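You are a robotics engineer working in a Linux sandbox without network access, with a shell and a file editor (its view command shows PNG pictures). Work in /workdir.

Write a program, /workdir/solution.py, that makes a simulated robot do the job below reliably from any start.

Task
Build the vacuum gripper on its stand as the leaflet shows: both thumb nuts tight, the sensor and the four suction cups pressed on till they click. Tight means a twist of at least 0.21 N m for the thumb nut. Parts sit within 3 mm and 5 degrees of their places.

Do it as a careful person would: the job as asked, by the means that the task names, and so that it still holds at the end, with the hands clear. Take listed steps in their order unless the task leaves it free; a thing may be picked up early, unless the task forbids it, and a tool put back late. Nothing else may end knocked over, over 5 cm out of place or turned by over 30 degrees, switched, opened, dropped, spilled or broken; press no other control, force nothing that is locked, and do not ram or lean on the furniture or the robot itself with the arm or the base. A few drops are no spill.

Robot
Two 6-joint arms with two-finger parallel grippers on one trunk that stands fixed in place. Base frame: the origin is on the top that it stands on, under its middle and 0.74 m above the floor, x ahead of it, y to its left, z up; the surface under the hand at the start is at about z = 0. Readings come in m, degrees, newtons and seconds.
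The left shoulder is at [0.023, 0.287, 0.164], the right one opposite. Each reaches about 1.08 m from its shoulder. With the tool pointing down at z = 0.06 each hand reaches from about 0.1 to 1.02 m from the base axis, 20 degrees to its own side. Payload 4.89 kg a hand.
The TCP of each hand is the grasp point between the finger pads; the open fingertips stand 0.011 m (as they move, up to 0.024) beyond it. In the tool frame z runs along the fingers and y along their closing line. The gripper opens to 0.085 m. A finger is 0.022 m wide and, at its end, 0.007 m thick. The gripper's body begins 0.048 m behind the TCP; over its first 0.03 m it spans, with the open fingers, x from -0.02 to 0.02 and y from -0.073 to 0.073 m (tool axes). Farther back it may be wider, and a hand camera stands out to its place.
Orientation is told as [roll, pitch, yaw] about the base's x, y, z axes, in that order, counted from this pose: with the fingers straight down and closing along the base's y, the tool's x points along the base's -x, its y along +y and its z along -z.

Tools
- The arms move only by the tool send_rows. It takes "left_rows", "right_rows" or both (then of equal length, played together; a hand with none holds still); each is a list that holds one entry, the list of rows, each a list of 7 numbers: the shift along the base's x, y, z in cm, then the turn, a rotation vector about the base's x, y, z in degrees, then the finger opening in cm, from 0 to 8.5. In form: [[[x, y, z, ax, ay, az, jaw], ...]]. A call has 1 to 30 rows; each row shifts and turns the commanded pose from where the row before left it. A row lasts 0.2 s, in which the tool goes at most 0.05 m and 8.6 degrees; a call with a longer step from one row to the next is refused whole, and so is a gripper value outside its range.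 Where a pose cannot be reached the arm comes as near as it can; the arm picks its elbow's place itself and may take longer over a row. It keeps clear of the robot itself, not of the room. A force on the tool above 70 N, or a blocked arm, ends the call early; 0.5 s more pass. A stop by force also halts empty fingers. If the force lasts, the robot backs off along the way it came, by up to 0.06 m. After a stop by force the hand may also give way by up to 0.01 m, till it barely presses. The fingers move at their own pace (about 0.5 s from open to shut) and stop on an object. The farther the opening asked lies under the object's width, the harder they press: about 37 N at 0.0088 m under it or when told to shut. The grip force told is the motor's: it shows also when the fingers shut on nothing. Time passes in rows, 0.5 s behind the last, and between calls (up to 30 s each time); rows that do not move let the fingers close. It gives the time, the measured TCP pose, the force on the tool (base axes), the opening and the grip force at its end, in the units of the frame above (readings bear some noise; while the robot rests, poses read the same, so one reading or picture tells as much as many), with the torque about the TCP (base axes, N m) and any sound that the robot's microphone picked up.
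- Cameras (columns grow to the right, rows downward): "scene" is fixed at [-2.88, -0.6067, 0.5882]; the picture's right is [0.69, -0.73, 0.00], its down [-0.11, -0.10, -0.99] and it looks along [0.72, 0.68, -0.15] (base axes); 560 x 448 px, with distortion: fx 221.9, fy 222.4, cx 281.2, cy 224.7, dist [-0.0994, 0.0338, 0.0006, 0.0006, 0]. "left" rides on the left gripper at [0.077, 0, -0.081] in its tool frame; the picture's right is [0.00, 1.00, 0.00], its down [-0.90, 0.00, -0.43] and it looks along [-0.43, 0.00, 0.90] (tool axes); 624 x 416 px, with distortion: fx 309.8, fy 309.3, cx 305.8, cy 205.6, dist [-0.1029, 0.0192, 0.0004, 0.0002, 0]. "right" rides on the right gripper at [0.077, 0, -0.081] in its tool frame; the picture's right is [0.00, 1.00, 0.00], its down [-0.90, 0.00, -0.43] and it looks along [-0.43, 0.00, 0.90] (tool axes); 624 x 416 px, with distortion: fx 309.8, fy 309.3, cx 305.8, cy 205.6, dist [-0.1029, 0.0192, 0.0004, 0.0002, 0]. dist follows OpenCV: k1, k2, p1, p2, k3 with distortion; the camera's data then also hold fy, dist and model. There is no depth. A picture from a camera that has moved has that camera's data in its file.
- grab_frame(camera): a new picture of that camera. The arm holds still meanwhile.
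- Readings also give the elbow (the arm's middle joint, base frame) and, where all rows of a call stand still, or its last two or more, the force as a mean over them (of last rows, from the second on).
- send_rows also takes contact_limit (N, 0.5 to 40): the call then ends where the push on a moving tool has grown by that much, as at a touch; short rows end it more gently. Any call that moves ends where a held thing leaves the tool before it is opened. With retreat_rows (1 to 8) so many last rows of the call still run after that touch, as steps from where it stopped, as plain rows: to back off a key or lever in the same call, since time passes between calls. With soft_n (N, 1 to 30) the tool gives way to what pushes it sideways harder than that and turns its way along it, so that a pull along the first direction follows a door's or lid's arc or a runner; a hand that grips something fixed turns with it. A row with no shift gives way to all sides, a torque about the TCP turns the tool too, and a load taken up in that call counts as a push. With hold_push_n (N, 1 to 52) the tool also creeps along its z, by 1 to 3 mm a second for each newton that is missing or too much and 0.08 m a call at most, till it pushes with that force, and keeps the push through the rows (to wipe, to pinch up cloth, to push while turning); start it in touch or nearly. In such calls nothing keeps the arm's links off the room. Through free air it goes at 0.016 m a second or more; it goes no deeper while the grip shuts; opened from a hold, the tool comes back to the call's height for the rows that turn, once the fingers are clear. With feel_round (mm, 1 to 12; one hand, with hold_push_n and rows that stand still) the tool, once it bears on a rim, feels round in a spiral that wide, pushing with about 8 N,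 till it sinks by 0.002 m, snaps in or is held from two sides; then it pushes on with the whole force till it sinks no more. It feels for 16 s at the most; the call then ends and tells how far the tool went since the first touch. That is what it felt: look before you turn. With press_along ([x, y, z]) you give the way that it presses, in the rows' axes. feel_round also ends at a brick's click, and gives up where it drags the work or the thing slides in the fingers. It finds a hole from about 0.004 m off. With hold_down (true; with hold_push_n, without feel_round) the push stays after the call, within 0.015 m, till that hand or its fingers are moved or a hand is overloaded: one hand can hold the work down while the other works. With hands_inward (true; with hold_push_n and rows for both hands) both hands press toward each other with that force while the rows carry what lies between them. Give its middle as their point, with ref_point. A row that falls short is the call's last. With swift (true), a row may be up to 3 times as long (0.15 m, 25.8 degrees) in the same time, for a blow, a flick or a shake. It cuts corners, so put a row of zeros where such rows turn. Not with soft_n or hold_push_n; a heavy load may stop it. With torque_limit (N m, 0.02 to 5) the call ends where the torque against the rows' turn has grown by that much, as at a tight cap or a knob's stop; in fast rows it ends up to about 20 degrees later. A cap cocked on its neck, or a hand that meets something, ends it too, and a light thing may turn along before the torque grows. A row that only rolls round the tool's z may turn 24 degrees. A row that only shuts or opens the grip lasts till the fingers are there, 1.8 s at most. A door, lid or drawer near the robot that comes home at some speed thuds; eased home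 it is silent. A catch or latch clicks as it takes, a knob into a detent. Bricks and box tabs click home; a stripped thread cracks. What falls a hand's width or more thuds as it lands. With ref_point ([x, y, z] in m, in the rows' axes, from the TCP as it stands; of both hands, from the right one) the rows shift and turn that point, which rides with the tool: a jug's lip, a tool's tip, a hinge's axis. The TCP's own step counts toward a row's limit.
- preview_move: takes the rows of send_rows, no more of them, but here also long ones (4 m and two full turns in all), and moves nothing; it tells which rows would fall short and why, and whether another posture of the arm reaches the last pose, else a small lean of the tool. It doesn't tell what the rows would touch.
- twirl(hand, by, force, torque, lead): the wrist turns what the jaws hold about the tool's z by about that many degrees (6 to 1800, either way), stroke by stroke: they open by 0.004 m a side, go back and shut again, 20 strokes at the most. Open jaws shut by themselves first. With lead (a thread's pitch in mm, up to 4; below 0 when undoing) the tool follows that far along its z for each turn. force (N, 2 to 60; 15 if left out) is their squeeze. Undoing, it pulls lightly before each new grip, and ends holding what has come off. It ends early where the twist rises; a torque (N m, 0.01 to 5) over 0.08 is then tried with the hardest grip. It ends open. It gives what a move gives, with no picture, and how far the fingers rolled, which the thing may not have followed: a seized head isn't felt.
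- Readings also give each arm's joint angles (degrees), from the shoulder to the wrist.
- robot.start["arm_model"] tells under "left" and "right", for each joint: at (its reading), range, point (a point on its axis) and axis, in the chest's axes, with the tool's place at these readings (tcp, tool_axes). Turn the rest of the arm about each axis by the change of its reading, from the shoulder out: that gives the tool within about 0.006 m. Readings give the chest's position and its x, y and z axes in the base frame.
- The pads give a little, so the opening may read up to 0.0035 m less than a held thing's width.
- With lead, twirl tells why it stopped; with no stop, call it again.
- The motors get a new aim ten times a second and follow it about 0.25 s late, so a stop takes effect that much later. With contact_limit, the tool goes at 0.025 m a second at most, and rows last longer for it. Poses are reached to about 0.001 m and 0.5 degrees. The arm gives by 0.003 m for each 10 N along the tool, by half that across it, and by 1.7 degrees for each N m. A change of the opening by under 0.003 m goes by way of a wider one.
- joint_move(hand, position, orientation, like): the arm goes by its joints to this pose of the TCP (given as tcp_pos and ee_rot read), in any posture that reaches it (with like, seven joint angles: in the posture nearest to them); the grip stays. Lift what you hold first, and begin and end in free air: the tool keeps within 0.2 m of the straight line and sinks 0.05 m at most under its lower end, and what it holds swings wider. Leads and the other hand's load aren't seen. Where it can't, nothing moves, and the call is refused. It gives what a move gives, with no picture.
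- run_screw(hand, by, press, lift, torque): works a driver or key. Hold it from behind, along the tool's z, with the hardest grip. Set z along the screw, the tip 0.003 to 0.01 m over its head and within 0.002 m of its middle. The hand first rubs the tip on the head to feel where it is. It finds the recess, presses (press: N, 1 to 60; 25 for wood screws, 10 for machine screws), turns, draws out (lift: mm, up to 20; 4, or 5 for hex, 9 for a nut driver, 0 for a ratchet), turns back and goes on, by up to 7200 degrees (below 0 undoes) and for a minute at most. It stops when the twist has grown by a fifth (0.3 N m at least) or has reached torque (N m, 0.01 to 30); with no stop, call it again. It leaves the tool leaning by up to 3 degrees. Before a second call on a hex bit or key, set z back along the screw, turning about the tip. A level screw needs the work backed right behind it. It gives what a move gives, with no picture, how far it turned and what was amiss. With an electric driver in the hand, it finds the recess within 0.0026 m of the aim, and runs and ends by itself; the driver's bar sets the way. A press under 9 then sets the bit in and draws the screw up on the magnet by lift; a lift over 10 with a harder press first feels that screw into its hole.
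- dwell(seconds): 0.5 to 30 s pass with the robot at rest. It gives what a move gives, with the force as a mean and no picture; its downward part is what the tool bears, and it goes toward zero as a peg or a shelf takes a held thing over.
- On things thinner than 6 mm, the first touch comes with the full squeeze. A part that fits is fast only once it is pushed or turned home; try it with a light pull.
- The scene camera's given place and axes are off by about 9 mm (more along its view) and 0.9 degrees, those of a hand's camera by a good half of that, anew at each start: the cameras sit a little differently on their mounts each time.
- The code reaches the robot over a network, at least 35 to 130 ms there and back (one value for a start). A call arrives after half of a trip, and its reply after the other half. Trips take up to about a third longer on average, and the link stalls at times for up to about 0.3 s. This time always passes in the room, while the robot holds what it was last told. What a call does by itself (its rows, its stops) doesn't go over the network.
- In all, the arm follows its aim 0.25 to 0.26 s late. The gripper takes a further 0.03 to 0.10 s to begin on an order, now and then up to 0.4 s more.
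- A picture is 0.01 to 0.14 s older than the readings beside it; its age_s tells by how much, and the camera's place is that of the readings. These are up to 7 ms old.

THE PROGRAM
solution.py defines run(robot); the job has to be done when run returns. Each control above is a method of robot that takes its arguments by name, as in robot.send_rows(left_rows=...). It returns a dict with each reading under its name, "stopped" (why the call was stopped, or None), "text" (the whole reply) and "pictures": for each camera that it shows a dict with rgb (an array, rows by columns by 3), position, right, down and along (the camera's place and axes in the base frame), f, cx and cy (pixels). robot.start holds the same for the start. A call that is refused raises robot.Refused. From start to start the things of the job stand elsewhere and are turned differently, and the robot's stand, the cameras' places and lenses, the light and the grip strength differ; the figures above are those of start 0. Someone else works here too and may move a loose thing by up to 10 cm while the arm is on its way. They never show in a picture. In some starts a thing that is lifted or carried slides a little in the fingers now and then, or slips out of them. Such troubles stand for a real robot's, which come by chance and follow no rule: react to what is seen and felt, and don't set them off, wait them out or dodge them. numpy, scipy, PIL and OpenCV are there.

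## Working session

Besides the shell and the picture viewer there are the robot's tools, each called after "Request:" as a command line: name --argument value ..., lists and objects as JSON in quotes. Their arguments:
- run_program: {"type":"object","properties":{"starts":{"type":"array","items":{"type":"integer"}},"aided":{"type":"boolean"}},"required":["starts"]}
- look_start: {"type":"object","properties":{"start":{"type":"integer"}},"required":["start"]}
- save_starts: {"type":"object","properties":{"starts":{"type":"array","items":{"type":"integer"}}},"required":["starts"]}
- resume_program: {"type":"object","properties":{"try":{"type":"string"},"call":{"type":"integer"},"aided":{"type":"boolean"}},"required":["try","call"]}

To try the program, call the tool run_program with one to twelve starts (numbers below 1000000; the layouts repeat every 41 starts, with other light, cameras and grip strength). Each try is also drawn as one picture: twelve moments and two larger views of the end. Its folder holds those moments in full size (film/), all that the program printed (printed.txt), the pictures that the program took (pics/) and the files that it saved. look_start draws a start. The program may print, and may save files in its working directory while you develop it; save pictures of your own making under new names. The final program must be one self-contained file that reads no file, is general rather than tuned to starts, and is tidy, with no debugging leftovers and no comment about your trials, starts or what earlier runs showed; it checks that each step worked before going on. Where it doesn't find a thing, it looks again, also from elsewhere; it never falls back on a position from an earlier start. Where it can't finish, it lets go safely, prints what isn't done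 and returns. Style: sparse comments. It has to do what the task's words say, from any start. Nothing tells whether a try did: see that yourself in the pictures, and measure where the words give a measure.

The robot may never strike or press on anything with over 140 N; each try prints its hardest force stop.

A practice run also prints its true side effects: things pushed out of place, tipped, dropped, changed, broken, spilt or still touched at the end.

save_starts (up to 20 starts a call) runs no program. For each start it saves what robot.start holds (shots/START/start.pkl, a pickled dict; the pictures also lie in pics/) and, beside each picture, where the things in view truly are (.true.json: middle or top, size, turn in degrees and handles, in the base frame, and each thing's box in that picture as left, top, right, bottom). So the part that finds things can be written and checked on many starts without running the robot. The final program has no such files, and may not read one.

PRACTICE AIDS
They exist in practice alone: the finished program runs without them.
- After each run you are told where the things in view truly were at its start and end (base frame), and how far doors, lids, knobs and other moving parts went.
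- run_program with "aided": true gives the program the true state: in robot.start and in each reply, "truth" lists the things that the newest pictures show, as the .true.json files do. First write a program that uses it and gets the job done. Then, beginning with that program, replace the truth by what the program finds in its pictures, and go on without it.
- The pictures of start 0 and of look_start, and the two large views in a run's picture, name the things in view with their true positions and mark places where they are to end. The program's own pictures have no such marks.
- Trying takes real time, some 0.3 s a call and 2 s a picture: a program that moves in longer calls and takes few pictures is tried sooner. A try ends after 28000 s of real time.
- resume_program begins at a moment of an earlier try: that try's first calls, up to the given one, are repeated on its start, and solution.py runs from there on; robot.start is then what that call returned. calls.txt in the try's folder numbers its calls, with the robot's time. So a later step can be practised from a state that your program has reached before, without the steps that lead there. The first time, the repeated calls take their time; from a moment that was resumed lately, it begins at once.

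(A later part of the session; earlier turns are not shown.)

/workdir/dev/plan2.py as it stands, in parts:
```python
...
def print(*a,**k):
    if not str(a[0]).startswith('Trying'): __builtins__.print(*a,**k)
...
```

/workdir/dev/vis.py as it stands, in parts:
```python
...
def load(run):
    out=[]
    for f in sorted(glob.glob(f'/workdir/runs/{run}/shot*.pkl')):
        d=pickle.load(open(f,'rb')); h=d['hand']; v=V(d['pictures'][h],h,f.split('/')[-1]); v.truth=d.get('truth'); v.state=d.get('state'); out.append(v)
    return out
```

View /workdir/runs/035_start30/film.png

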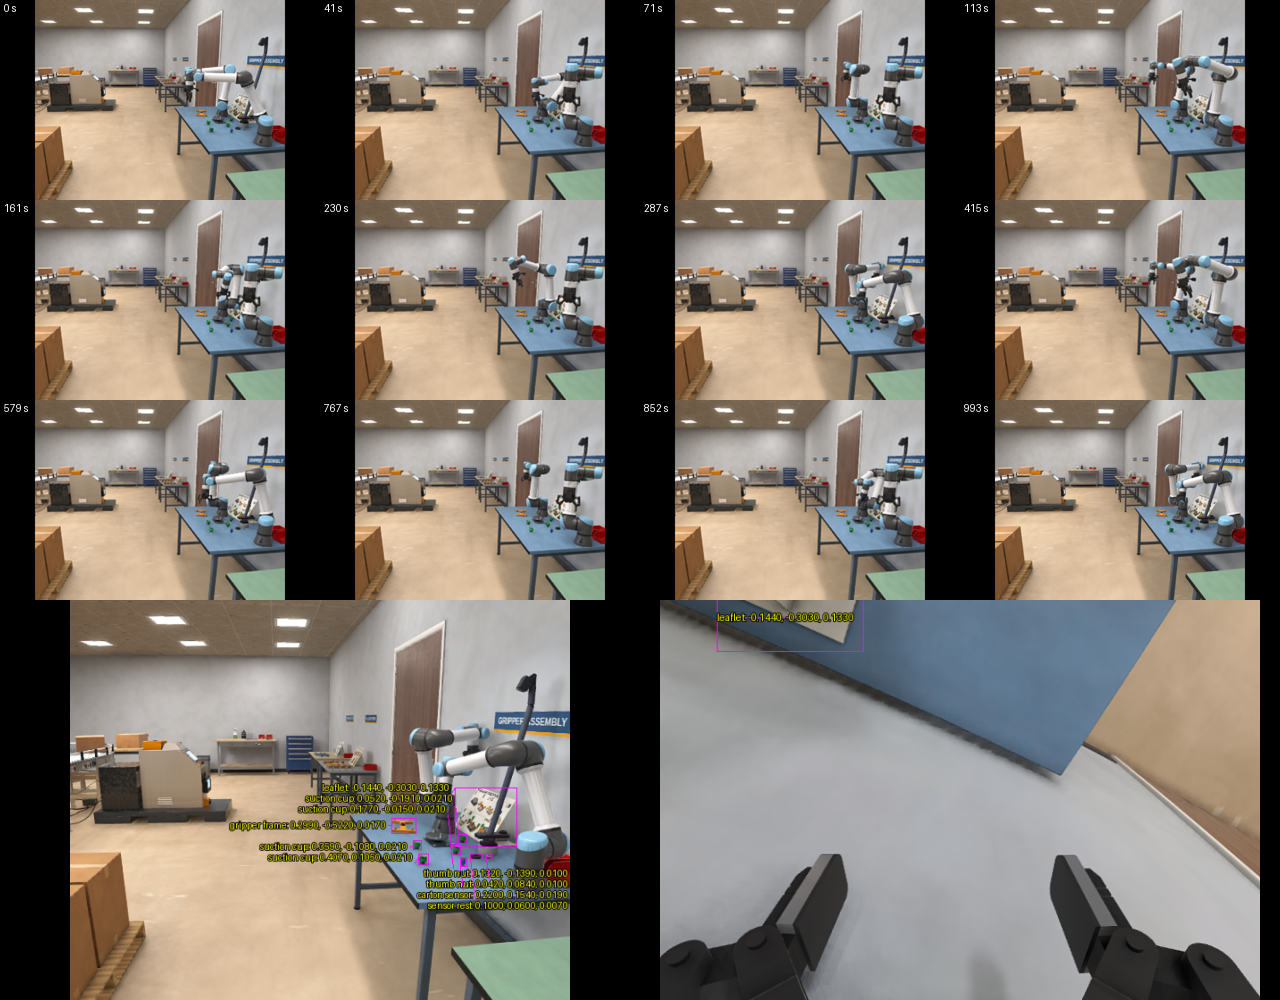

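```bash
cd /workdir && ls runs/035_start30 runs/035_start30/pics | head -60; head -40 runs/035_start30/calls.txt | cut -c1-200; ls shots | tr '\n' ' '; ls dev
```

```text
runs/035_start30:
calls.txt
film
film.png
pics
printed.txt
solution.py

runs/035_start30/pics:
000_left.json
000_left.png
000_right.json
000_right.png
000_scene.json
000_scene.png
007_left.json
007_left.png
011_left.json
011_left.png
014_left.json
014_left.png
019_right.json
019_right.png
023_right.json
023_right.png
027_right.json
027_right.png
031_right.json
031_right.png
035_right.json
035_right.png
038_right.json
038_right.png
042_right.json
042_right.png
045_right.json
045_right.png
049_right.json
049_right.png
057_left.json
057_left.png
078_left.json
078_left.png
081_left.json
081_left.png
085_left.json
085_left.png
090_right.json
090_right.png
093_right.json
093_right.png
097_right.json
097_right.png
101_right.json
101_right.png
104_right.json
104_right.png
108_right.json
108_right.png
111_right.json
1 1.6 s send_rows
2 3.1 s send_rows
3 5.6 s send_rows
4 9.4 s send_rows
5 10.2 s send_rows
6 10.3 s grab_frame
7 13.2 s send_rows
8 13.9 s send_rows
9 14.0 s grab_frame
10 16.1 s send_rows
11 16.9 s send_rows
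12 16.9 s grab_frame
13 21.8 s send_rows
14 26.0 s send_rows
15 26.8 s send_rows
16 26.8 s grab_frame
17 29.0 s send_rows
18 29.7 s send_rows
19 29.8 s grab_frame
20 33.1 s send_rows
21 33.9 s send_rows
22 33.9 s grab_frame
23 41.1 s send_rows
24 41.9 s send_rows
25 41.9 s grab_frame
26 45.4 s send_rows
27 46.2 s send_rows
28 46.3 s grab_frame
29 48.1 s send_rows
30 48.9 s send_rows
31 49.0 s grab_frame
32 50.9 s send_rows
33 51.6 s send_rows
34 51.7 s grab_frame
35 55.2 s send_rows
36 56.0 s send_rows
37 56.0 s grab_frame
38 58.3 s send_rows
39 59.1 s send_rows
40 59.2 s grab_frame
0 1 10 11 12 13 14 15 16 17 18 19 2 3 4 5 6 7 8 9 _res.py
am.py
ba1.py
base.py
cal0.pkl
col.py
dbg.py
ed.py
edge.py
final.py
lay.py
lg.sh
lib.py
m1.py
m2.py
m3.py
m4.py
m5.py
m6.py
mk.sh
mock.py
mont.py
plan.py
plan2.py
res.py
t1.py
t10.py
t11.py
t12.py
t13.py
t14.py
t15.py
t16.py
t17.py
t2.py
t3.py
t4.py
t5.py
t6.py
t7.py
t8.py
t9.py
vis.py
x.py
x_desc.py
x_drop.py
x_mix.py
x_nonut.py
x_s1.py
x_s2.py
x_self.py
x_slip.py
x_slip2.py
x_undo.py
```

```bash
cd /workdir && cat dev/plan.py; echo ------; cat dev/mock.py; echo ------; cat dev/lay.py | head -40; echo -----; cat dev/mk.sh dev/final.py dev/ed.py; echo ----; cat dev/dbg.py
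```

```text
exec(open('/workdir/dev/mock.py').read())
import sys
def LOG(*a): pass
def OFFSET(k): return np.zeros(3)
def truth(s):
    T={}
    for f in glob.glob(f'/workdir/shots/{s}/pics/*.true.json'):
        for t in json.load(open(f))['things']: T[(t['name'],tuple(t['centre']))]=t
    for f in glob.glob(f'/workdir/runs/010_start{s}/shot*.pkl')+glob.glob(f'/workdir/runs/02[01]_start{s}/v0[0-4]*.pkl'):
        for t in pickle.load(open(f,'rb'))['truth'] or []: T[(t['name'],tuple(t['centre']))]=t
    return list(T.values())
class MJ(Job):
    def setup(s,T):
        s.furniture=[]; s.bare[:]=(GRID[...,0]>0)&(GRID[...,0]<0.76)&(abs(GRID[...,1])<0.9); s.picks=0; s.tr=[]
        for t in T:
            n,c,y=t['name'],t['centre'],np.radians(t['yaw'])
            if n=='sensor rest':
                s.stand=Thing('stand',flat(c[0]-0.105,c[1]+0.26,np.pi/2),loose=False); s.things.append(s.stand); s.wall=s.stand.pose.p[0]+TABLE_BEHIND; s.furniture+=blocks_of('rest',flat(*c[:2]))
            elif n=='leaflet': s.furniture+=blocks_of('leaflet',flat(*c[:2],y+np.pi/2)@flat(-0.097,0))
            elif n=='parts bin': s.furniture.append(block(flat(*c[:2],y),0,0,0.056,0.085,0.015,0,0.085))
            else: s.things.append(Thing(n.split()[-1],flat(*c[:2],y)))
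        for h in HANDS: s.shift(h,max(0.42-s.tool(h).p[2],0),jaw=OPEN)
    def look(s,h,**k): return None
    def note(s,v): pass
    def measure(s,hand,thing,spread): s.robot.hold[hand]=span(thing.kind,s.tool(hand).inverse()@thing.pose); return 0
    def look_at_load(s,h): s.picks+=1
    def search(s,k,f=None): assert f
    def push_out(s,t): s.tr.append('push'); Job.push_out(s,t)
    def check_grip(s,h): pass
    def lower(s,h,goal,f): s.line(h,goal.raised(NUT_TRAVEL*(f==4))); s.sounds.append('snap'); return 0
    def feel(s,h,goal,f): s.sounds.append('snap'); return 0.005 if f==10 else 0
    def check_result(s):
        hand = min(HANDS, key=lambda h: apart(s.tool(h).p, s.frame.pose.p)); assert s.views_of(hand, s.frame.pose.p + BARB_TOP * UP, [(0, 15, 0.3, 0)])
    def measure_frame(s): s.frame.score=1
    def call(s,c,**k):
        if c=='twirl': s.state['fingers rolled']=0; s.shift(k['hand'],-NUT_TRAVEL); s.set_jaws(k['hand'],0.044); return 'torque'
        return Job.call(s,c,**k)
    def recover(s): s.tr+=[str(sys.exc_info()[1])]*bool(sys.exc_info()[1]); Job.recover(s)
def trial(name,T):
    t0=time.time(); j=MJ(Mock()); j.setup(T); res='ok'
    try:
        for h in HANDS[::-1]:
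            n=len(j.views_of(h,j.stand.pose.p+DISC_TOP*UP,CALIBRATION_SHOTS))
            if n<6: j.tr.append(f'{h} {n} views')
        for st in j.steps()[1:]: j.attempt(*st[1:])
        j.stand_back()
    except Trouble as e: res=f'FAIL {st[0]} '+str([(t.kind,t.pose.p[:2].round(3).tolist()) for t in j.things if t.loose])
    print(name,res,'picks',j.picks,'rows',j.robot.rows,'cpu',round(time.time()-t0),sorted(set(j.tr)),flush=True); return j
def rand(seed):
    r=np.random.default_rng(seed)
    while True:
        T=truth(r.integers(1,13)); rest=[t for t in T if t['name']=='sensor rest'][0]['centre']; old=np.array([rest[0]-0.105,rest[1]+0.26])
        new=np.array([r.choice([0.145,0.195,0.245,0.295]),r.choice(np.arange(-0.2,0.21,0.05))])
        if min(apart(new+[-0.07,s*0.12],[0.06,s*0.42]) for s in(-1,1))<0.17: continue
        j=MJ(Mock()); out=[]
        for t in T:
            t=dict(t); c=np.array(t['centre'][:2])+new-old
            if t['name'] in('suction cup','thumb nut','carton sensor','gripper frame'): c+=r.normal(0,0.025,2); t['yaw']=r.uniform(0,360)
            t['centre']=c.tolist(); out.append(t)
        j.setup(out); ok=True
        for t in j.things:
            if t.loose:
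                b=balls_of(t.kind); P=t.pose(b[:,:3])
                if (block_distance(P,j.blocks(t)[1:])-b[:,3]).min()<0.025 or min(apart(p,q)-rr for p in P for q,rr in(([0,0],0.1),([0.06,0.42],0.15),([0.06,-0.42],0.15)))<0 or P[:,0].min()<0.02 or abs(P[:,1]).max()>0.72: ok=False
        if ok: print('  stand',new,end=' '); return out
if __name__=='__main__':
    for s in sys.argv[1:]: trial(s,truth(s) if int(s)<100 else rand(int(s)))
------
import pickle,glob,json,time
exec(''.join(open(f).read() for f in sorted(glob.glob('/workdir/src/*.py'))))
np.set_printoptions(precision=3,suppress=True,linewidth=200)
class Mock:
    class Refused(Exception): pass
    def __init__(s,n=0):
        s.start=pickle.load(open(f'/workdir/shots/{n}/start.pkl','rb')); s.st={k:v for k,v in s.start.items() if k!='pictures'}; s.st['stopped']=None
        s.arms={h:Arm(h,s.start) for h in HANDS}; s.rows=0; s.calls=0; s.hold={h:0 for h in HANDS}
    def send_rows(s,**k):
        s.st=dict(s.st); s.calls+=1
        for h in HANDS:
            if h+'_rows' not in k: continue
            P=Pose(s.st[h+'_tcp_pos'],Rotation.from_euler('xyz',s.st[h+'_ee_rot'],degrees=True).as_matrix()@tool_rotation(0))
            for r in k[h+'_rows'][0]:
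                assert np.linalg.norm(r[:3])<=5 and np.linalg.norm(r[3:6])<=8.6,r
                P=P.stepped(np.r_[np.array(r[:3])/100,np.radians(r[3:6])]); s.rows+=1
            lim=s.arms[h].limits; s.arms[h].limits=lim+np.radians([-4,4]); q=s.arms[h].solve(P); s.arms[h].limits=lim; assert q is not None
            s.st[h+'_tcp_pos']=P.p.tolist(); s.st[h+'_ee_rot']=Rotation.from_matrix(P.R@tool_rotation(0)).as_euler('xyz',degrees=True).tolist()
            s.st[h+'_joint angles']=np.insert(np.degrees(q),2,0).tolist(); s.st[h+'_gripper_width']=max(r[6]/100,s.hold[h])
        return s.st
------
import json,glob,pickle,numpy as np
for s in range(20):
    T={}
    for f in glob.glob(f'shots/{s}/pics/*.true.json'):
        for t in json.load(open(f))['things']: T[(t['name'],tuple(t['centre']))]=t
    for f in glob.glob(f'runs/010_start{s}/shot*.pkl'):
        for t in pickle.load(open(f,'rb'))['truth']: T[(t['name'],tuple(t['centre']))]=t
    o=[]
    for (n,c),t in sorted(T.items()):
        k={'gripper frame':'F','carton sensor':'S','suction cup':'c','thumb nut':'n','leaflet':'L','parts bin':'B','sensor rest':'st'}[n]
        if k=='st': c=(c[0]-0.105,c[1]+0.26)
        o.append(f"{k}{c[0]*100:.0f},{c[1]*100:.0f}"+(f"@{t['yaw']:.0f}" if k in('F','L') else ''))
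    print(s,' '.join(o))
-----
cd /workdir; cat src/*.py dev/dbg.py "$@" > solution.py; python3 -m py_compile solution.py && wc -l solution.py
import glob,re,ast,collections
parts=[open(f).read().strip('\n') for f in sorted(glob.glob('/workdir/src/*.py'))]
s='\n\n\n'.join(parts)+'\n'
s=''.join(l for l in s.splitlines(True) if not re.match(r'\s*(LOG|CHECKPOINT)\(',l))
open('/workdir/solution.py','w').write(s)
tree=ast.parse(s)
used=collections.Counter([n.id for n in ast.walk(tree) if isinstance(n,ast.Name) and isinstance(n.ctx,ast.Load)]+[n.attr for n in ast.walk(tree) if isinstance(n,ast.Attribute) and isinstance(n.ctx,ast.Load)])
defs=[n.name for n in ast.walk(tree) if isinstance(n,(ast.FunctionDef,ast.ClassDef))]+[(a.asname or a.name) for n in ast.walk(tree) if isinstance(n,(ast.Import,ast.ImportFrom)) for a in n.names]+[n.id for n in ast.walk(tree) if isinstance(n,ast.Name) and isinstance(n.ctx,ast.Store)]+[n.attr for n in ast.walk(tree) if isinstance(n,ast.Attribute) and isinstance(n.ctx,ast.Store)]
print('unused',sorted({d for d in defs if not used[d] and not d.startswith('_')}))
for f in ast.walk(tree):
    if isinstance(f,ast.FunctionDef):
        ld={n.id for n in ast.walk(f) if isinstance(n,ast.Name) and isinstance(n.ctx,ast.Load)}
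        st={n.id for n in ast.walk(f) if isinstance(n,ast.Name) and isinstance(n.ctx,ast.Store)}|{a.arg for a in f.args.args}
        if st-ld-{'_'}: print('local unused',f.name,st-ld-{'_'})
print('long',[(i+1,len(l)) for i,l in enumerate(s.splitlines()) if len(l)>120], 'lines',s.count('\n'))
def sub(f,a,b,n=1):
    s=open(f).read(); assert s.count(a)==n,(f,a,s.count(a)); open(f,'w').write(s.replace(a,b))
def between(f,a,b,new):
    s=open(f).read(); assert s.count(a)==1,(a,s.count(a)); i=s.index(a); j=s.index(b,i); open(f,'w').write(s[:i]+new+s[j:])
A,B,C,D=('/workdir/src/a_geom.py','/workdir/src/b_vision.py','/workdir/src/c_robot.py','/workdir/src/d_job.py')
----


import pickle
np.set_printoptions(precision=4, suppress=True, linewidth=200)
_log = open('log.txt', 'w')
_n = [0, 0]
def LOG(*a): print(f'[{_n[0]}]', *a, file=_log, flush=True)
def OFFSET(kind): return np.zeros(3)
_call, _look = Cell.call, Cell.look
def call(self, control, **k):
    _n[0] += 1
    try:
        return _call(self, control, **k)
    finally:
        if self.state.get('heard') or (self.state['stopped'] and 'contact_limit' not in k and control != 'twirl'):
            LOG('  !', self.state.get('heard'), self.state['stopped'])
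def look(self, hand, *a, **k):
    grab = self.robot.grab_frame
    got = {}
    class R:
        Refused = self.robot.Refused
        def grab_frame(_, **kk):
            got.update(grab(**kk)); return got
    real, self.robot = self.robot, R()
    try: v = _look(self, hand, *a, **k)
    finally: self.robot = real
    _n[0] += 1
    pic = {k: x for k, x in got['pictures'][hand].items() if k != 'rgb'}
    pickle.dump(dict(pic=pic, hand=hand, mount=self.mounts[hand].copy(), truth=got.get('truth'),
                     state={k: x for k, x in self.state.items() if k not in ('pictures', 'truth')},
                     load=self.loads[hand] and (self.loads[hand].kind, self.loads[hand].pose.p, self.loads[hand].pose.R)),
                open(f'v{_n[0]:03d}.pkl', 'wb'))
    return v
Cell.call, Cell.look = call, look
_expect = Cell.expect
def expect(self, hand, goal, stopped):
    try: _expect(self, hand, goal, stopped)
    except Trouble:
        LOG('  miss', (self.tool(hand).step_to(goal) * [1e3, 1e3, 1e3, 57, 57, 57]).round(1), goal.p, self.state[hand + '_joint angles'], self.state[self.other(hand) + '_joint angles'], self.state[hand + '_wrist_force'],
            [l for l in self.state['text'].split('\n') if not l.startswith(('left_', 'right_', 'chest', 'time'))]); raise
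Cell.expect = expect

import io, base64
def _dump(job, left):
    d = {k: v for k, v in job.__dict__.items() if k not in ('robot', 'state', 'arms', 'random', 'first_sight')}
    d['bare'] = np.packbits(job.bare)
    def enc(o):
        if isinstance(o, Pose): return ('Pose', o.p, o.R)
        if isinstance(o, Thing): return ('Thing', id(o), {k: enc(v) for k, v in o.__dict__.items()})
        if isinstance(o, dict): return {k: enc(v) for k, v in o.items()}
        if isinstance(o, list): return [enc(v) for v in o]
        if isinstance(o, tuple): return ('tuple', [enc(v) for v in o])
        return o
    pickle.dump((enc(d), left), open(f'cp{_n[0]:03d}.pkl', 'wb'))
_left = [0]
def CHECKPOINT(job, steps):
    _left[0] = len(steps)
    LOG('STEP', steps[0][0], job.state['time_s'], [(t.kind[0], *(100 * t.pose.p[:2]).round().astype(int).tolist()) for t in job.things if t.loose])
    _dump(job, len(steps))
_recover = Job.recover
def recover(self):
    _dump(self, _left[0]); _recover(self)
Job.recover = recover
def RESUME(job, steps): return steps
_run = run
def run(robot):
    try: _run(robot)
    except Exception as e:
        import traceback; LOG('CRASH', traceback.format_exc()); print('CRASH', repr(e))
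_examine = Job.examine
def examine(self, kind, point, former=None):
    r = _examine(self, kind, point, former)
    T = pickle.load(open(f'v{_n[0]:03d}.pkl', 'rb'))['truth'] or [] if r[0] else []
    LOG('   truth', [(t['centre'], t['tilt'], t['yaw']) for t in T if kind in t['name'] and 'rest' not in t['name'] and apart(t['centre'], point) < 0.2])
    return r
Job.examine = examine
```

View /workdir/runs/035_start24/film.png

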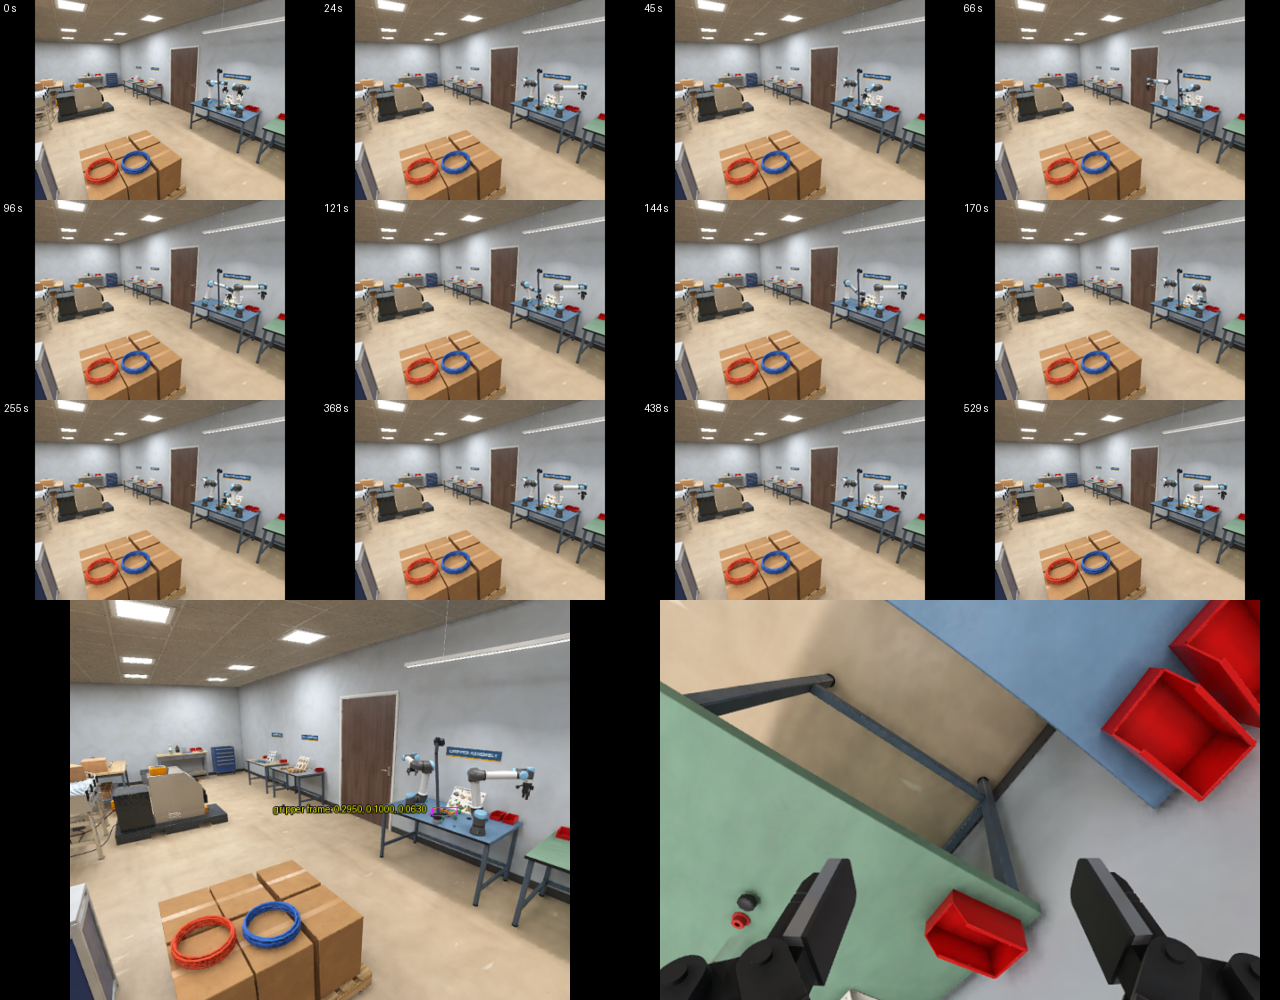

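View /workdir/runs/035_start26/film.png

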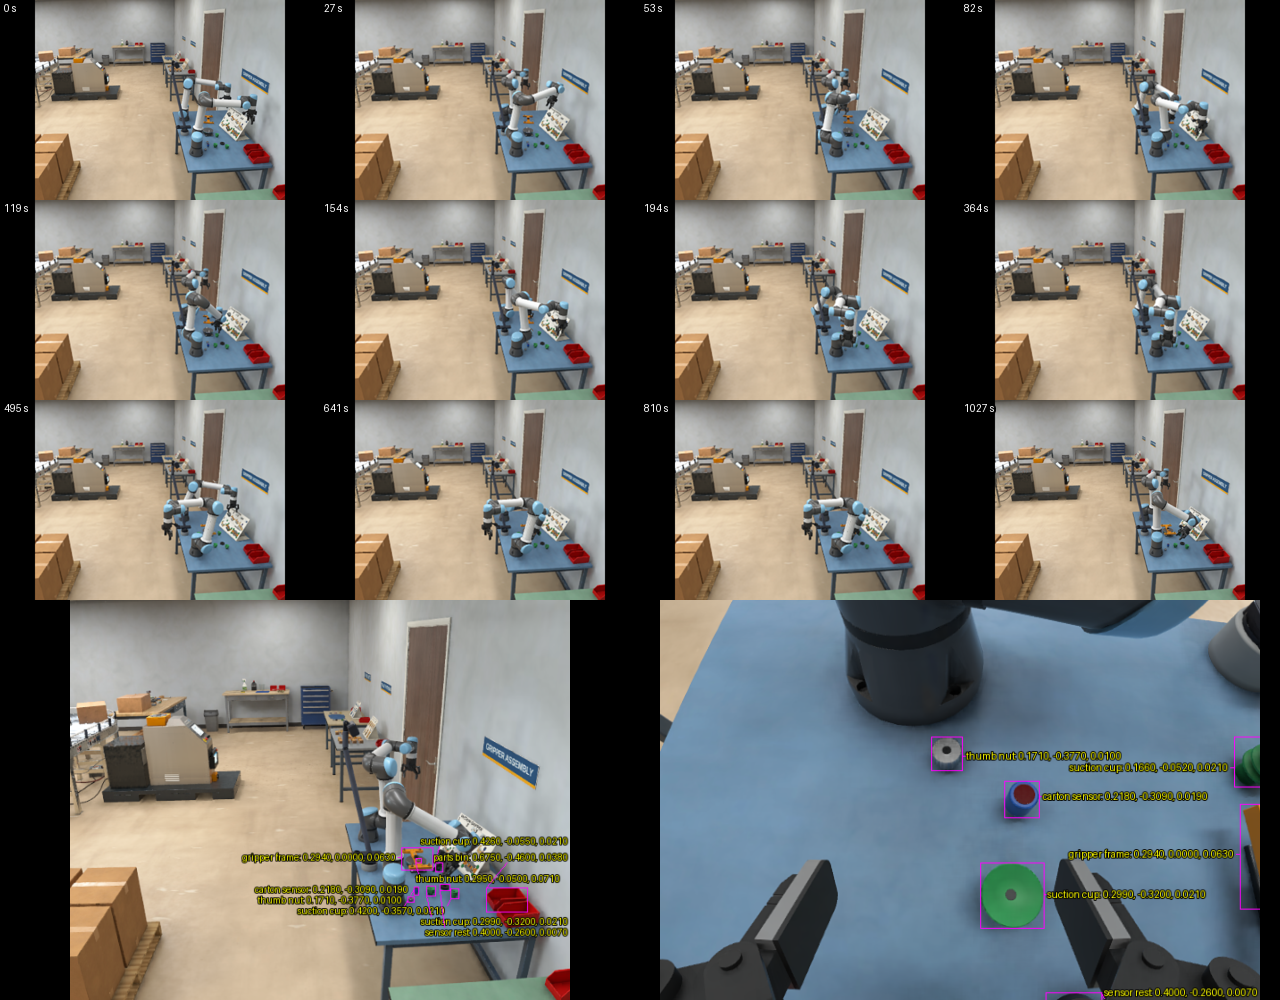

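Request:
save_starts --starts '[20,21,22,23,24,25,26,27,28,29,30,31]'

```text
shots/20: start.pkl, pics/000_scene.true.json, pics/000_right.true.json, pics/000_left.true.json
shots/21: start.pkl, pics/000_scene.true.json, pics/000_right.true.json, pics/000_left.true.json
shots/22: start.pkl, pics/000_scene.true.json, pics/000_right.true.json, pics/000_left.true.json
shots/23: start.pkl, pics/000_scene.true.json, pics/000_right.true.json, pics/000_left.true.json
shots/24: start.pkl, pics/000_scene.true.json, pics/000_right.true.json, pics/000_left.true.json
shots/25: start.pkl, pics/000_scene.true.json, pics/000_right.true.json, pics/000_left.true.json
shots/26: start.pkl, pics/000_scene.true.json, pics/000_right.true.json, pics/000_left.true.json
shots/27: start.pkl, pics/000_scene.true.json, pics/000_right.true.json, pics/000_left.true.json
shots/28: start.pkl, pics/000_scene.true.json, pics/000_right.true.json, pics/000_left.true.json
shots/29: start.pkl, pics/000_scene.true.json, pics/000_right.true.json, pics/000_left.true.json
shots/30: start.pkl, pics/000_scene.true.json, pics/000_right.true.json, pics/000_left.true.json
shots/31: start.pkl, pics/000_scene.true.json, pics/000_right.true.json, pics/000_left.true.json
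```

```bash
cd /workdir && cat > dev/u1.py <<'E'
import pickle,numpy as np,json,glob
np.set_printoptions(precision=3,suppress=True,linewidth=200)
for s in range(32):
    S=pickle.load(open(f'shots/{s}/start.pkl','rb'))
    b=np.array(S['arm_model']['right']['point'][0])+S['chest position']
    sc=S['pictures']['scene']
    rest=[t['centre'] for f in glob.glob(f'shots/{s}/pics/*.true.json') for t in json.load(open(f))['things'] if t['name']=='sensor rest']
    print(s,'base',b,'scene',np.array(sc['position']),np.array(sc['along']),'L',np.array(S['left_tcp_pos']),'R',np.array(S['right_tcp_pos']),rest[:1])
E
python3 dev/u1.py; tail -45 runs/035_start24/calls.txt | awk '{printf "%s %s %s | ", $1,$2,$4}'
```

```text
0 base [ 0.06  -0.42   0.164] scene [-2.88  -0.607  0.588] [ 0.718  0.68  -0.152] L [0.541 0.149 0.277] R [ 0.609 -0.256  0.266] []
1 base [ 0.06  -0.42   0.164] scene [-1.248 -2.093  0.859] [ 0.275  0.929 -0.248] L [0.556 0.073 0.334] R [ 0.445 -0.415  0.3  ] [[0.4, -0.26, 0.007]]
2 base [ 0.06  -0.42   0.164] scene [-0.276 -1.47   0.766] [ 0.064  0.948 -0.312] L [0.562 0.419 0.355] R [ 0.556 -0.074  0.345] [[0.4, -0.16, 0.007]]
3 base [ 0.06  -0.42   0.164] scene [-2.908 -1.046  1.286] [ 0.636  0.691 -0.343] L [0.616 0.025 0.295] R [ 0.452 -0.461  0.302] [[0.35, -0.26, 0.007]]
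4 base [ 0.06  -0.42   0.164] scene [-0.354 -1.943  1.193] [ 0.033  0.918 -0.396] L [0.544 0.264 0.271] R [ 0.513 -0.227  0.321] [[0.4, -0.26, 0.007]]
5 base [ 0.06  -0.42   0.164] scene [-0.583 -1.823  1.586] [ 0.096  0.863 -0.496] L [0.554 0.273 0.338] R [ 0.601 -0.179  0.301] [[0.4, -0.21, 0.007]]
6 base [ 0.06  -0.42   0.164] scene [-3.088 -0.441  0.949] [ 0.749  0.613 -0.251] L [0.545 0.134 0.329] R [ 0.599 -0.476  0.327] [[0.4, -0.26, 0.007]]
7 base [ 0.06  -0.42   0.164] scene [-2.973 -1.221  0.68 ] [ 0.68   0.715 -0.162] L [0.561 0.007 0.331] R [ 0.542 -0.567  0.37 ] [[0.4, -0.36, 0.007]]
8 base [ 0.06  -0.42   0.164] scene [-0.622 -1.626  1.053] [ 0.166  0.903 -0.396] L [ 0.387 -0.035  0.366] R [ 0.427 -0.48   0.295] [[0.4, -0.36, 0.007]]
9 base [ 0.06  -0.42   0.164] scene [-2.079  5.034  1.018] [ 0.079 -0.926 -0.369] L [0.536 0.464 0.352] R [ 0.388 -0.014  0.369] [[0.4, -0.11, 0.007]]
10 base [ 0.06  -0.42   0.164] scene [-1.498 -2.646  1.489] [ 0.26   0.892 -0.369] L [ 0.383 -0.066  0.295] R [ 0.47 -0.49  0.3 ] [[0.4, -0.46, 0.007]]
11 base [ 0.06  -0.42   0.164] scene [-3.131 -0.246  0.916] [ 0.743  0.62  -0.254] L [0.51  0.235 0.36 ] R [ 0.593 -0.216  0.333] [[0.4, -0.16, 0.007]]
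12 base [ 0.06  -0.42   0.164] scene [-2.578 -0.995  1.192] [ 0.66   0.666 -0.348] L [ 0.467 -0.088  0.292] R [ 0.413 -0.626  0.283] [[0.25, -0.26, 0.007]]
13 base [ 0.06  -0.42   0.164] scene [-0.097  0.019  0.831] [ 0.406  0.124 -0.906] L [0.617 0.464 0.327] R [ 0.555 -0.085  0.271] [[0.4, -0.06, 0.007]]
14 base [ 0.06  -0.42   0.164] scene [-3.081 -0.731  1.356] [ 0.684  0.638 -0.354] L [0.552 0.1   0.274] R [ 0.474 -0.44   0.361] [[0.4, -0.21, 0.007]]
15 base [ 0.06  -0.42   0.164] scene [-0.266 -1.762  1.404] [ 0.008  0.889 -0.459] L [0.581 0.239 0.346] R [ 0.518 -0.216  0.288] [[0.4, -0.16, 0.007]]
16 base [ 0.06  -0.42   0.164] scene [-3.412 -0.668  1.218] [ 0.733  0.608 -0.306] L [ 0.475 -0.01   0.276] R [ 0.45  -0.477  0.287] [[0.4, -0.36, 0.007]]
17 base [ 0.06  -0.42   0.164] scene [-3.216 -0.356  0.648] [ 0.758  0.632 -0.162] L [0.535 0.276 0.285] R [ 0.546 -0.13   0.288] []
18 base [ 0.06  -0.42   0.164] scene [-2.862  4.214  0.792] [ 0.658 -0.603 -0.451] L [0.514 0.428 0.364] R [ 0.536 -0.165  0.35 ] [[0.4, -0.16, 0.007]]
19 base [ 0.06  -0.42   0.164] scene [-0.342 -1.872  0.837] [ 0.05   0.961 -0.273] L [0.577 0.3   0.308] R [ 0.545 -0.133  0.326] [[0.4, -0.11, 0.007]]
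20 base [ 0.06  -0.42   0.164] scene [-1.03  -2.484  1.473] [ 0.16   0.912 -0.378] L [0.55  0.108 0.34 ] R [ 0.459 -0.382  0.285] [[0.4, -0.26, 0.007]]
21 base [ 0.06  -0.42   0.164] scene [-2.309 -0.903  0.839] [ 0.617  0.742 -0.261] L [0.675 0.392 0.266] R [ 0.579 -0.143  0.33 ] []
22 base [ 0.06  -0.42   0.164] scene [-0.097  0.002  0.828] [ 0.389  0.013 -0.921] L [0.545 0.131 0.332] R [ 0.654 -0.282  0.272] [[0.35, -0.26, 0.007]]
23 base [ 0.06  -0.42   0.164] scene [-0.176 -1.488  0.616] [ 0.068  0.966 -0.25 ] L [0.582 0.161 0.279] R [ 0.595 -0.227  0.335] [[0.4, -0.21, 0.007]]
24 base [ 0.06  -0.42   0.164] scene [-2.622 -1.535  1.08 ] [ 0.552  0.789 -0.27 ] L [0.526 0.195 0.307] R [ 0.538 -0.159  0.291] [[0.4, -0.16, 0.007]]
25 base [ 0.06  -0.42   0.164] scene [-2.064 -1.145  1.526] [ 0.488  0.747 -0.451] L [0.528 0.19  0.334] R [ 0.526 -0.194  0.302] [[0.4, -0.21, 0.007]]
26 base [ 0.06  -0.42   0.164] scene [-0.417 -2.402  1.361] [ 0.054  0.929 -0.365] L [0.545 0.135 0.308] R [ 0.621 -0.399  0.346] [[0.4, -0.26, 0.007]]
27 base [ 0.06  -0.42   0.164] scene [-1.055 -3.028  1.596] [ 0.149  0.929 -0.337] L [0.556 0.079 0.357] R [ 0.532 -0.465  0.325] [[0.4, -0.26, 0.007]]
28 base [ 0.06  -0.42   0.164] scene [-3.248 -0.283  0.604] [ 0.754  0.639 -0.151] L [0.548 0.467 0.298] R [ 0.555 -0.08   0.277] [[0.4, -0.11, 0.007]]
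29 base [ 0.06  -0.42   0.164] scene [-0.219 -1.3    0.913] [ 0.073  0.871 -0.487] L [0.545 0.132 0.316] R [ 0.498 -0.259  0.367] [[0.4, -0.36, 0.007]]
30 base [ 0.06  -0.42   0.164] scene [1.114 1.794 0.683] [-0.117 -0.97  -0.213] L [0.618 0.002 0.296] R [ 0.504 -0.503  0.295] []
31 base [ 0.06  -0.42   0.164] scene [-0.356 -1.092  0.907] [ 0.164  0.874 -0.458] L [0.499 0.425 0.311] R [ 0.548 -0.121  0.351] [[0.4, -0.11, 0.007]]
132 425.5 send_rows | 133 426.4 send_rows | 134 427.2 send_rows | 135 438.2 send_rows | 136 439.1 send_rows | 137 439.9 send_rows | 138 441.0 send_rows | 139 441.9 send_rows | 140 442.7 send_rows | 141 453.1 send_rows | 142 454.0 send_rows | 143 454.8 send_rows | 144 455.9 send_rows | 145 456.7 send_rows | 146 457.6 send_rows | 147 471.1 send_rows | 148 472.0 send_rows | 149 472.9 send_rows | 150 473.9 send_rows | 151 474.8 send_rows | 152 475.6 send_rows | 153 487.5 send_rows | 154 488.4 send_rows | 155 489.2 send_rows | 156 490.3 send_rows | 157 491.1 send_rows | 158 492.0 send_rows | 159 504.8 send_rows | 160 505.6 send_rows | 161 506.5 send_rows | 162 507.6 send_rows | 163 508.4 send_rows | 164 509.3 send_rows | 165 518.7 send_rows | 166 519.5 send_rows | 167 520.4 send_rows | 168 521.4 send_rows | 169 522.3 send_rows | 170 523.1 send_rows | 171 524.2 send_rows | 172 525.1 send_rows | 173 526.0 send_rows | 174 527.0 send_rows | 175 527.8 send_rows | 176 528.7 send_rows | 
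```

```bash
cd /workdir && cat dev/x_self.py; grep -l preview runs/*/solution.py | head; grep -n "LOG\|CHECKPOINT" src/*.py | cut -c1-170; cat dev/t17.py | head -40
```

```text
import pickle,re
def run(robot):
    c=Cell(robot)
    for h in HANDS: c.shift(h,0.42-c.tool(h).p[2])
    c.park('left',PARKS[2]); c.park('right',PARKS[0])
    out=[]; rng=np.random.default_rng(1)
    def probe(h,n,sample):
        arm=c.arms[h]; k=0
        while k<n:
            P=sample(); w=rng.choice([0.05,0.066])
            qs=[arm.solve(P.raised(z)) for z in np.linspace(0.2,0,11)]
            if any(q is None for q in qs): continue
            balls=c.tool_balls(w); cl=c.clearances(h,np.array(qs),balls,ROOM)[1]
            if cl[0]<0.03 or not -0.02<cl.min()<0.05: continue
            path=np.vstack([np.linspace(c.joints(h),qs[0],16)[1:],qs[1:]])
            if c.clearances(h,path[:15],balls,ROOM)[1].min()<0.03: continue
            poses=[arm.pose(q) for q in path]; steps=[a.step_to(b) for a,b in zip([c.tool(h)]+poses,poses)]
            rows=[[*map(float,np.r_[100*s[:3],np.degrees(s[3:])]),100*float(w)] for s in steps]
            try: t=robot.preview_move(**{h+'_rows':[rows]})['text']
            except robot.Refused as e: t='refused '+str(e)
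            out.append((h,path,w,c.joints(c.other(h)),t)); k+=1
    def near_base():
        r=rng.uniform(0.11,0.28); a=rng.uniform(-1.2,1.8)
        return Pose([0.06+r*np.cos(a),-0.42+r*np.sin(a),0.03],tool_rotation(a+rng.uniform(-2.5,2.5),rng.choice([0,0,0.3,0.55,0.75])))
    def near_mast():
        return Pose([rng.uniform(0,0.16),rng.uniform(-0.17,0.12),rng.choice([0.03,0.1])],tool_rotation(rng.uniform(-3.1,3.1),rng.choice([0,0,0.3,0.55])))
    c.travel('right',Pose([0.4,-0.35,0.4],tool_rotation(0)))
    probe('right',90,near_base); probe('right',70,near_mast)
    c.park('right',PARKS[2]); c.travel('left',Pose([0.4,0.1,0.4],tool_rotation(0)))
    probe('left',50,near_base)
    pickle.dump(out,open('self.pkl','wb'))
runs/004_start0/solution.py
runs/007_start0/solution.py
runs/013_start0/solution.py
runs/014_start0/solution.py
src/d_job.py:125:        LOG("calibrated", hand, len(fits), pose.p, np.degrees(pose.yaw), support, self.mounts[hand])
src/d_job.py:153:        LOG("examine", kind, point, len(views), middle_of(kind, pose), round(np.degrees(pose.tilt)), round(np.degrees(np.arctan2(*pose.R[1::-1, 2]))), ro
src/d_job.py:157:            LOG("   flat", middle_of(kind, lying), round(np.degrees(lying.tilt)), round(support, 2))
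src/d_job.py:244:        LOG("measure", kind, before.p, pose.p, round(support, 2), good)
src/d_job.py:277:        LOG("picked", kind, hand, self.width(hand), span(kind, load.pose), 180 - round(np.degrees(goal.tilt)))
src/d_job.py:309:        LOG("grip", load.kind, round(1e3 * slide, 1), round(agreement, 2))
src/d_job.py:372:        LOG("put", load.kind, round(np.degrees((stance.pose @ load.pose).tilt)), 180 - round(np.degrees(stance.pose.tilt)), spot, round(1e3 * (self.tool(
src/d_job.py:402:            LOG("push", thing.kind, middle_of(thing.kind, thing.pose), stroke, 180 - round(np.degrees(stance.pose.tilt)))
src/d_job.py:490:        LOG("  over", (goal.step_to(self.tool(hand)) * [1e3, 1e3, 1e3, 57, 57, 57]).round(1), self.state[hand + "_wrist_force"], self.state["stopped"], s
src/d_job.py:521:            LOG("twirl", stopped, self.state["fingers rolled"], self.width(hand))
src/d_job.py:546:        LOG("frame", self.frame.pose.step_to(pose), support)
src/d_job.py:584:                LOG("final", [(t.kind, round(1e3 * apart(pose.p, t.pose.p), 1), round(support, 2)) for t, pose, support in fits])
src/d_job.py:619:                LOG("TROUBLE", trouble)
src/d_job.py:649:            CHECKPOINT(job, steps)
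exec(open('/workdir/dev/plan.py').read().split("if __name__")[0])
src=open('/workdir/dev/lib.py').read(); exec(src[src.index('def loadcp'):src.index('def examines')])
def from_cp(f):
    d=loadcp(f); j=MJ(Mock()); j.setup([]); 
    for k in('things','furniture','stand','frame','wall'): setattr(j,k,d[k])
    return j,d
if __name__=='__main__':
    import glob
    fs=sorted(glob.glob('/workdir/runs/031_start11/cp*.pkl')); j,d=from_cp([f for f in fs if 'cp254' in f][0])
    fr=j.loose('frame')[0]; t0=time.time(); st=j.any_grasps(fr); print(len(st),time.time()-t0,[(s.hand,s.load.pose.inverse().p.round(3),180-round(np.degrees(s.pose.tilt))) for s in st[:4]])
    j.attempt(j.mount_frame); print('ok',j.picks,j.tr)
    j,d=from_cp([f for f in fs if 'cp254' in f][0]); fr=j.loose('frame')[0]; fr.pose=flat(0.383,0.115,np.radians(87),0.004)@tipped(0.03)
    [t for t in j.loose('cup') if t.pose.p[0]>0.4][0].pose=flat(0.42,0.073)
    st=j.any_grasps(fr); print(len(st),[(s.hand,s.load.pose.inverse().p.round(3),180-round(np.degrees(s.pose.tilt))) for s in st[:4]])
    j.attempt(j.mount_frame); print('ok',j.picks,j.tr)
    fs=sorted(glob.glob('/workdir/runs/031_start10/cp*.pkl')); j,d=from_cp(fs[-1])
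    j.furniture=j.furniture[:2]+blocks_of('leaflet',flat(0.613,-0.229,np.radians(2))@flat(-0.097,0))+j.furniture[10:]
    P=flat(0,0,np.radians(134+90))@tipped(np.pi/2); P=laid('nut',P.shifted(np.r_[0.502,-0.36,0]-middle_of('nut',P))); t=Thing('nut',P); j.things.append(t)
    t0=time.time(); st=j.any_grasps(t); print(len(st),time.time()-t0,[(s.hand,s.load.pose.inverse().p.round(3),180-round(np.degrees(s.pose.tilt))) for s in st[:4]])
```

```bash
cd /workdir && ls runs/035_start24/pics | grep png | tail -8; python3 - <<'E'
import cv2,glob,numpy as np
f=sorted(glob.glob('runs/035_start24/pics/*.png'))[-3:]+['runs/035_start24/film/'+sorted(__import__('os').listdir('runs/035_start24/film'))[-1]]
print(f)
ims=[cv2.resize(cv2.imread(x),(624,416)) for x in f]
cv2.imwrite('pics/m.png',np.vstack([np.hstack(ims[:2]),np.hstack(ims[2:])]))
E
ls runs/035_start24/film; sed -n 95,135p runs/035_start24/calls.txt | awk '{printf "%s %s %s | ", $1,$2,$4}'
```

```text
079_left.png
081_left.png
086_left.png
090_left.png
106_right.png
108_right.png
113_right.png
117_right.png
['runs/035_start24/pics/108_right.png', 'runs/035_start24/pics/113_right.png', 'runs/035_start24/pics/117_right.png', 'runs/035_start24/film/11_529s.png']
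00_0s.png
01_24s.png
02_45s.png
03_66s.png
04_96s.png
05_121s.png
06_144s.png
07_170s.png
08_255s.png
09_368s.png
10_438s.png
11_529s.png
95 178.5 send_rows | 96 178.6 grab_frame | 97 180.3 send_rows | 98 181.6 send_rows | 99 182.8 send_rows | 100 184.1 send_rows | 101 185.3 send_rows | 102 186.6 send_rows | 103 188.5 send_rows | 104 193.5 send_rows | 105 255.3 twirl | 106 324.1 twirl | 107 343.6 twirl | 108 344.7 send_rows | 109 346.9 send_rows | 110 353.9 send_rows | 111 368.1 send_rows | 112 369.1 send_rows | 113 370.0 send_rows | 114 371.1 send_rows | 115 372.1 send_rows | 116 373.0 send_rows | 117 387.8 send_rows | 118 388.9 send_rows | 119 389.7 send_rows | 120 390.8 send_rows | 121 391.9 send_rows | 122 392.7 send_rows | 123 406.0 send_rows | 124 407.1 send_rows | 125 407.9 send_rows | 126 409.0 send_rows | 127 410.1 send_rows | 128 410.9 send_rows | 129 422.7 send_rows | 130 423.6 send_rows | 131 424.4 send_rows | 132 425.5 send_rows | 133 426.4 send_rows | 134 427.2 send_rows | 135 438.2 send_rows | 
```

```bash
cd /workdir && ls runs/*/self.pkl; python3 - <<'E'
import pickle,glob
for f in glob.glob('runs/*/self.pkl'):
    o=pickle.load(open(f,'rb')); print(f,len(o))
    import collections,re
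    c=collections.Counter(re.sub(r'[\d.]+','N',x[4]) for x in o)
    for k,v in c.most_common(8): print(v,k[:400])
    print([x[4] for x in o if 'short' in x[4]][:2])
E
grep -n "self.pkl" dev/*.py | cut -c1-80
```

```text
runs/014_start0/self.pkl
runs/014_start0/self.pkl 210
166 every row is in reach
5 right hand would fall short: row N (row N: the arm would meet the robot's body; short by N m and N degrees; no clear posture reaches the last pose from here; it does with the tool turned by [N, -N, N] degrees about the base axes)
3 left hand would fall short: row N (row N: the arm would meet the robot's body; short by N m and N degrees; no clear posture reaches the last pose from here; it does with the tool turned by [-N, -N, N] degrees about the base axes)
2 right hand would fall short: row N, N, N, N, N, N, N, N, N (row N: the arm would meet the robot's body; short by N m and N degrees; no clear posture reaches the last pose from here)
2 right hand would fall short: row N, N, N, N, N, N, N, N, N (row N: the arm would meet the robot's body; short by N m and N degrees; another posture of the arm reaches the last pose)
2 right hand would fall short: row N (row N: the arm would meet the robot's body; short by N m and N degrees; no clear posture reaches the last pose from here; it does with the tool turned by [-N, -N, N] degrees about the base axes)
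2 right hand would fall short: row N, N, N, N, N, N, N, N, N (row N: the arm would meet the robot's body; short by N m and N degrees; no clear posture reaches the last pose from here; it does with the tool turned by [N, N, N] degrees about the base axes)
2 left hand would fall short: row N, N, N (row N: the arm would meet the robot's body; short by N m and N degrees; no clear posture reaches the last pose from here; it does with the tool turned by [N, N, -N] degrees about the base axes)
["right hand would fall short: row 25 (row 25: the arm would meet the robot's body; short by 0.004 m and 0.0 degrees; no clear posture reaches the last pose from here; it does with the tool turned by [6.0, -11.0, 8.0] degrees about the base axes)", "right hand would fall short: row 25 (row 25: the arm would meet the robot's body; short by 0.005 m and 0.0 degrees; no clear posture reaches the last pose from here; it does with the tool turned by [11.0, -9.0, 4.0] degrees about the base axes)"]
dev/t4.py:2:exec(open('/workdir/dev/x_self.py').read().replace("'self.pkl'","'/t
dev/t5.py:3:out=pickle.load(open('runs/014_start0/self.pkl','rb')); c=Cell(Mock(
dev/x_self.py:32:    pickle.dump(out,open('self.pkl','wb'))
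```

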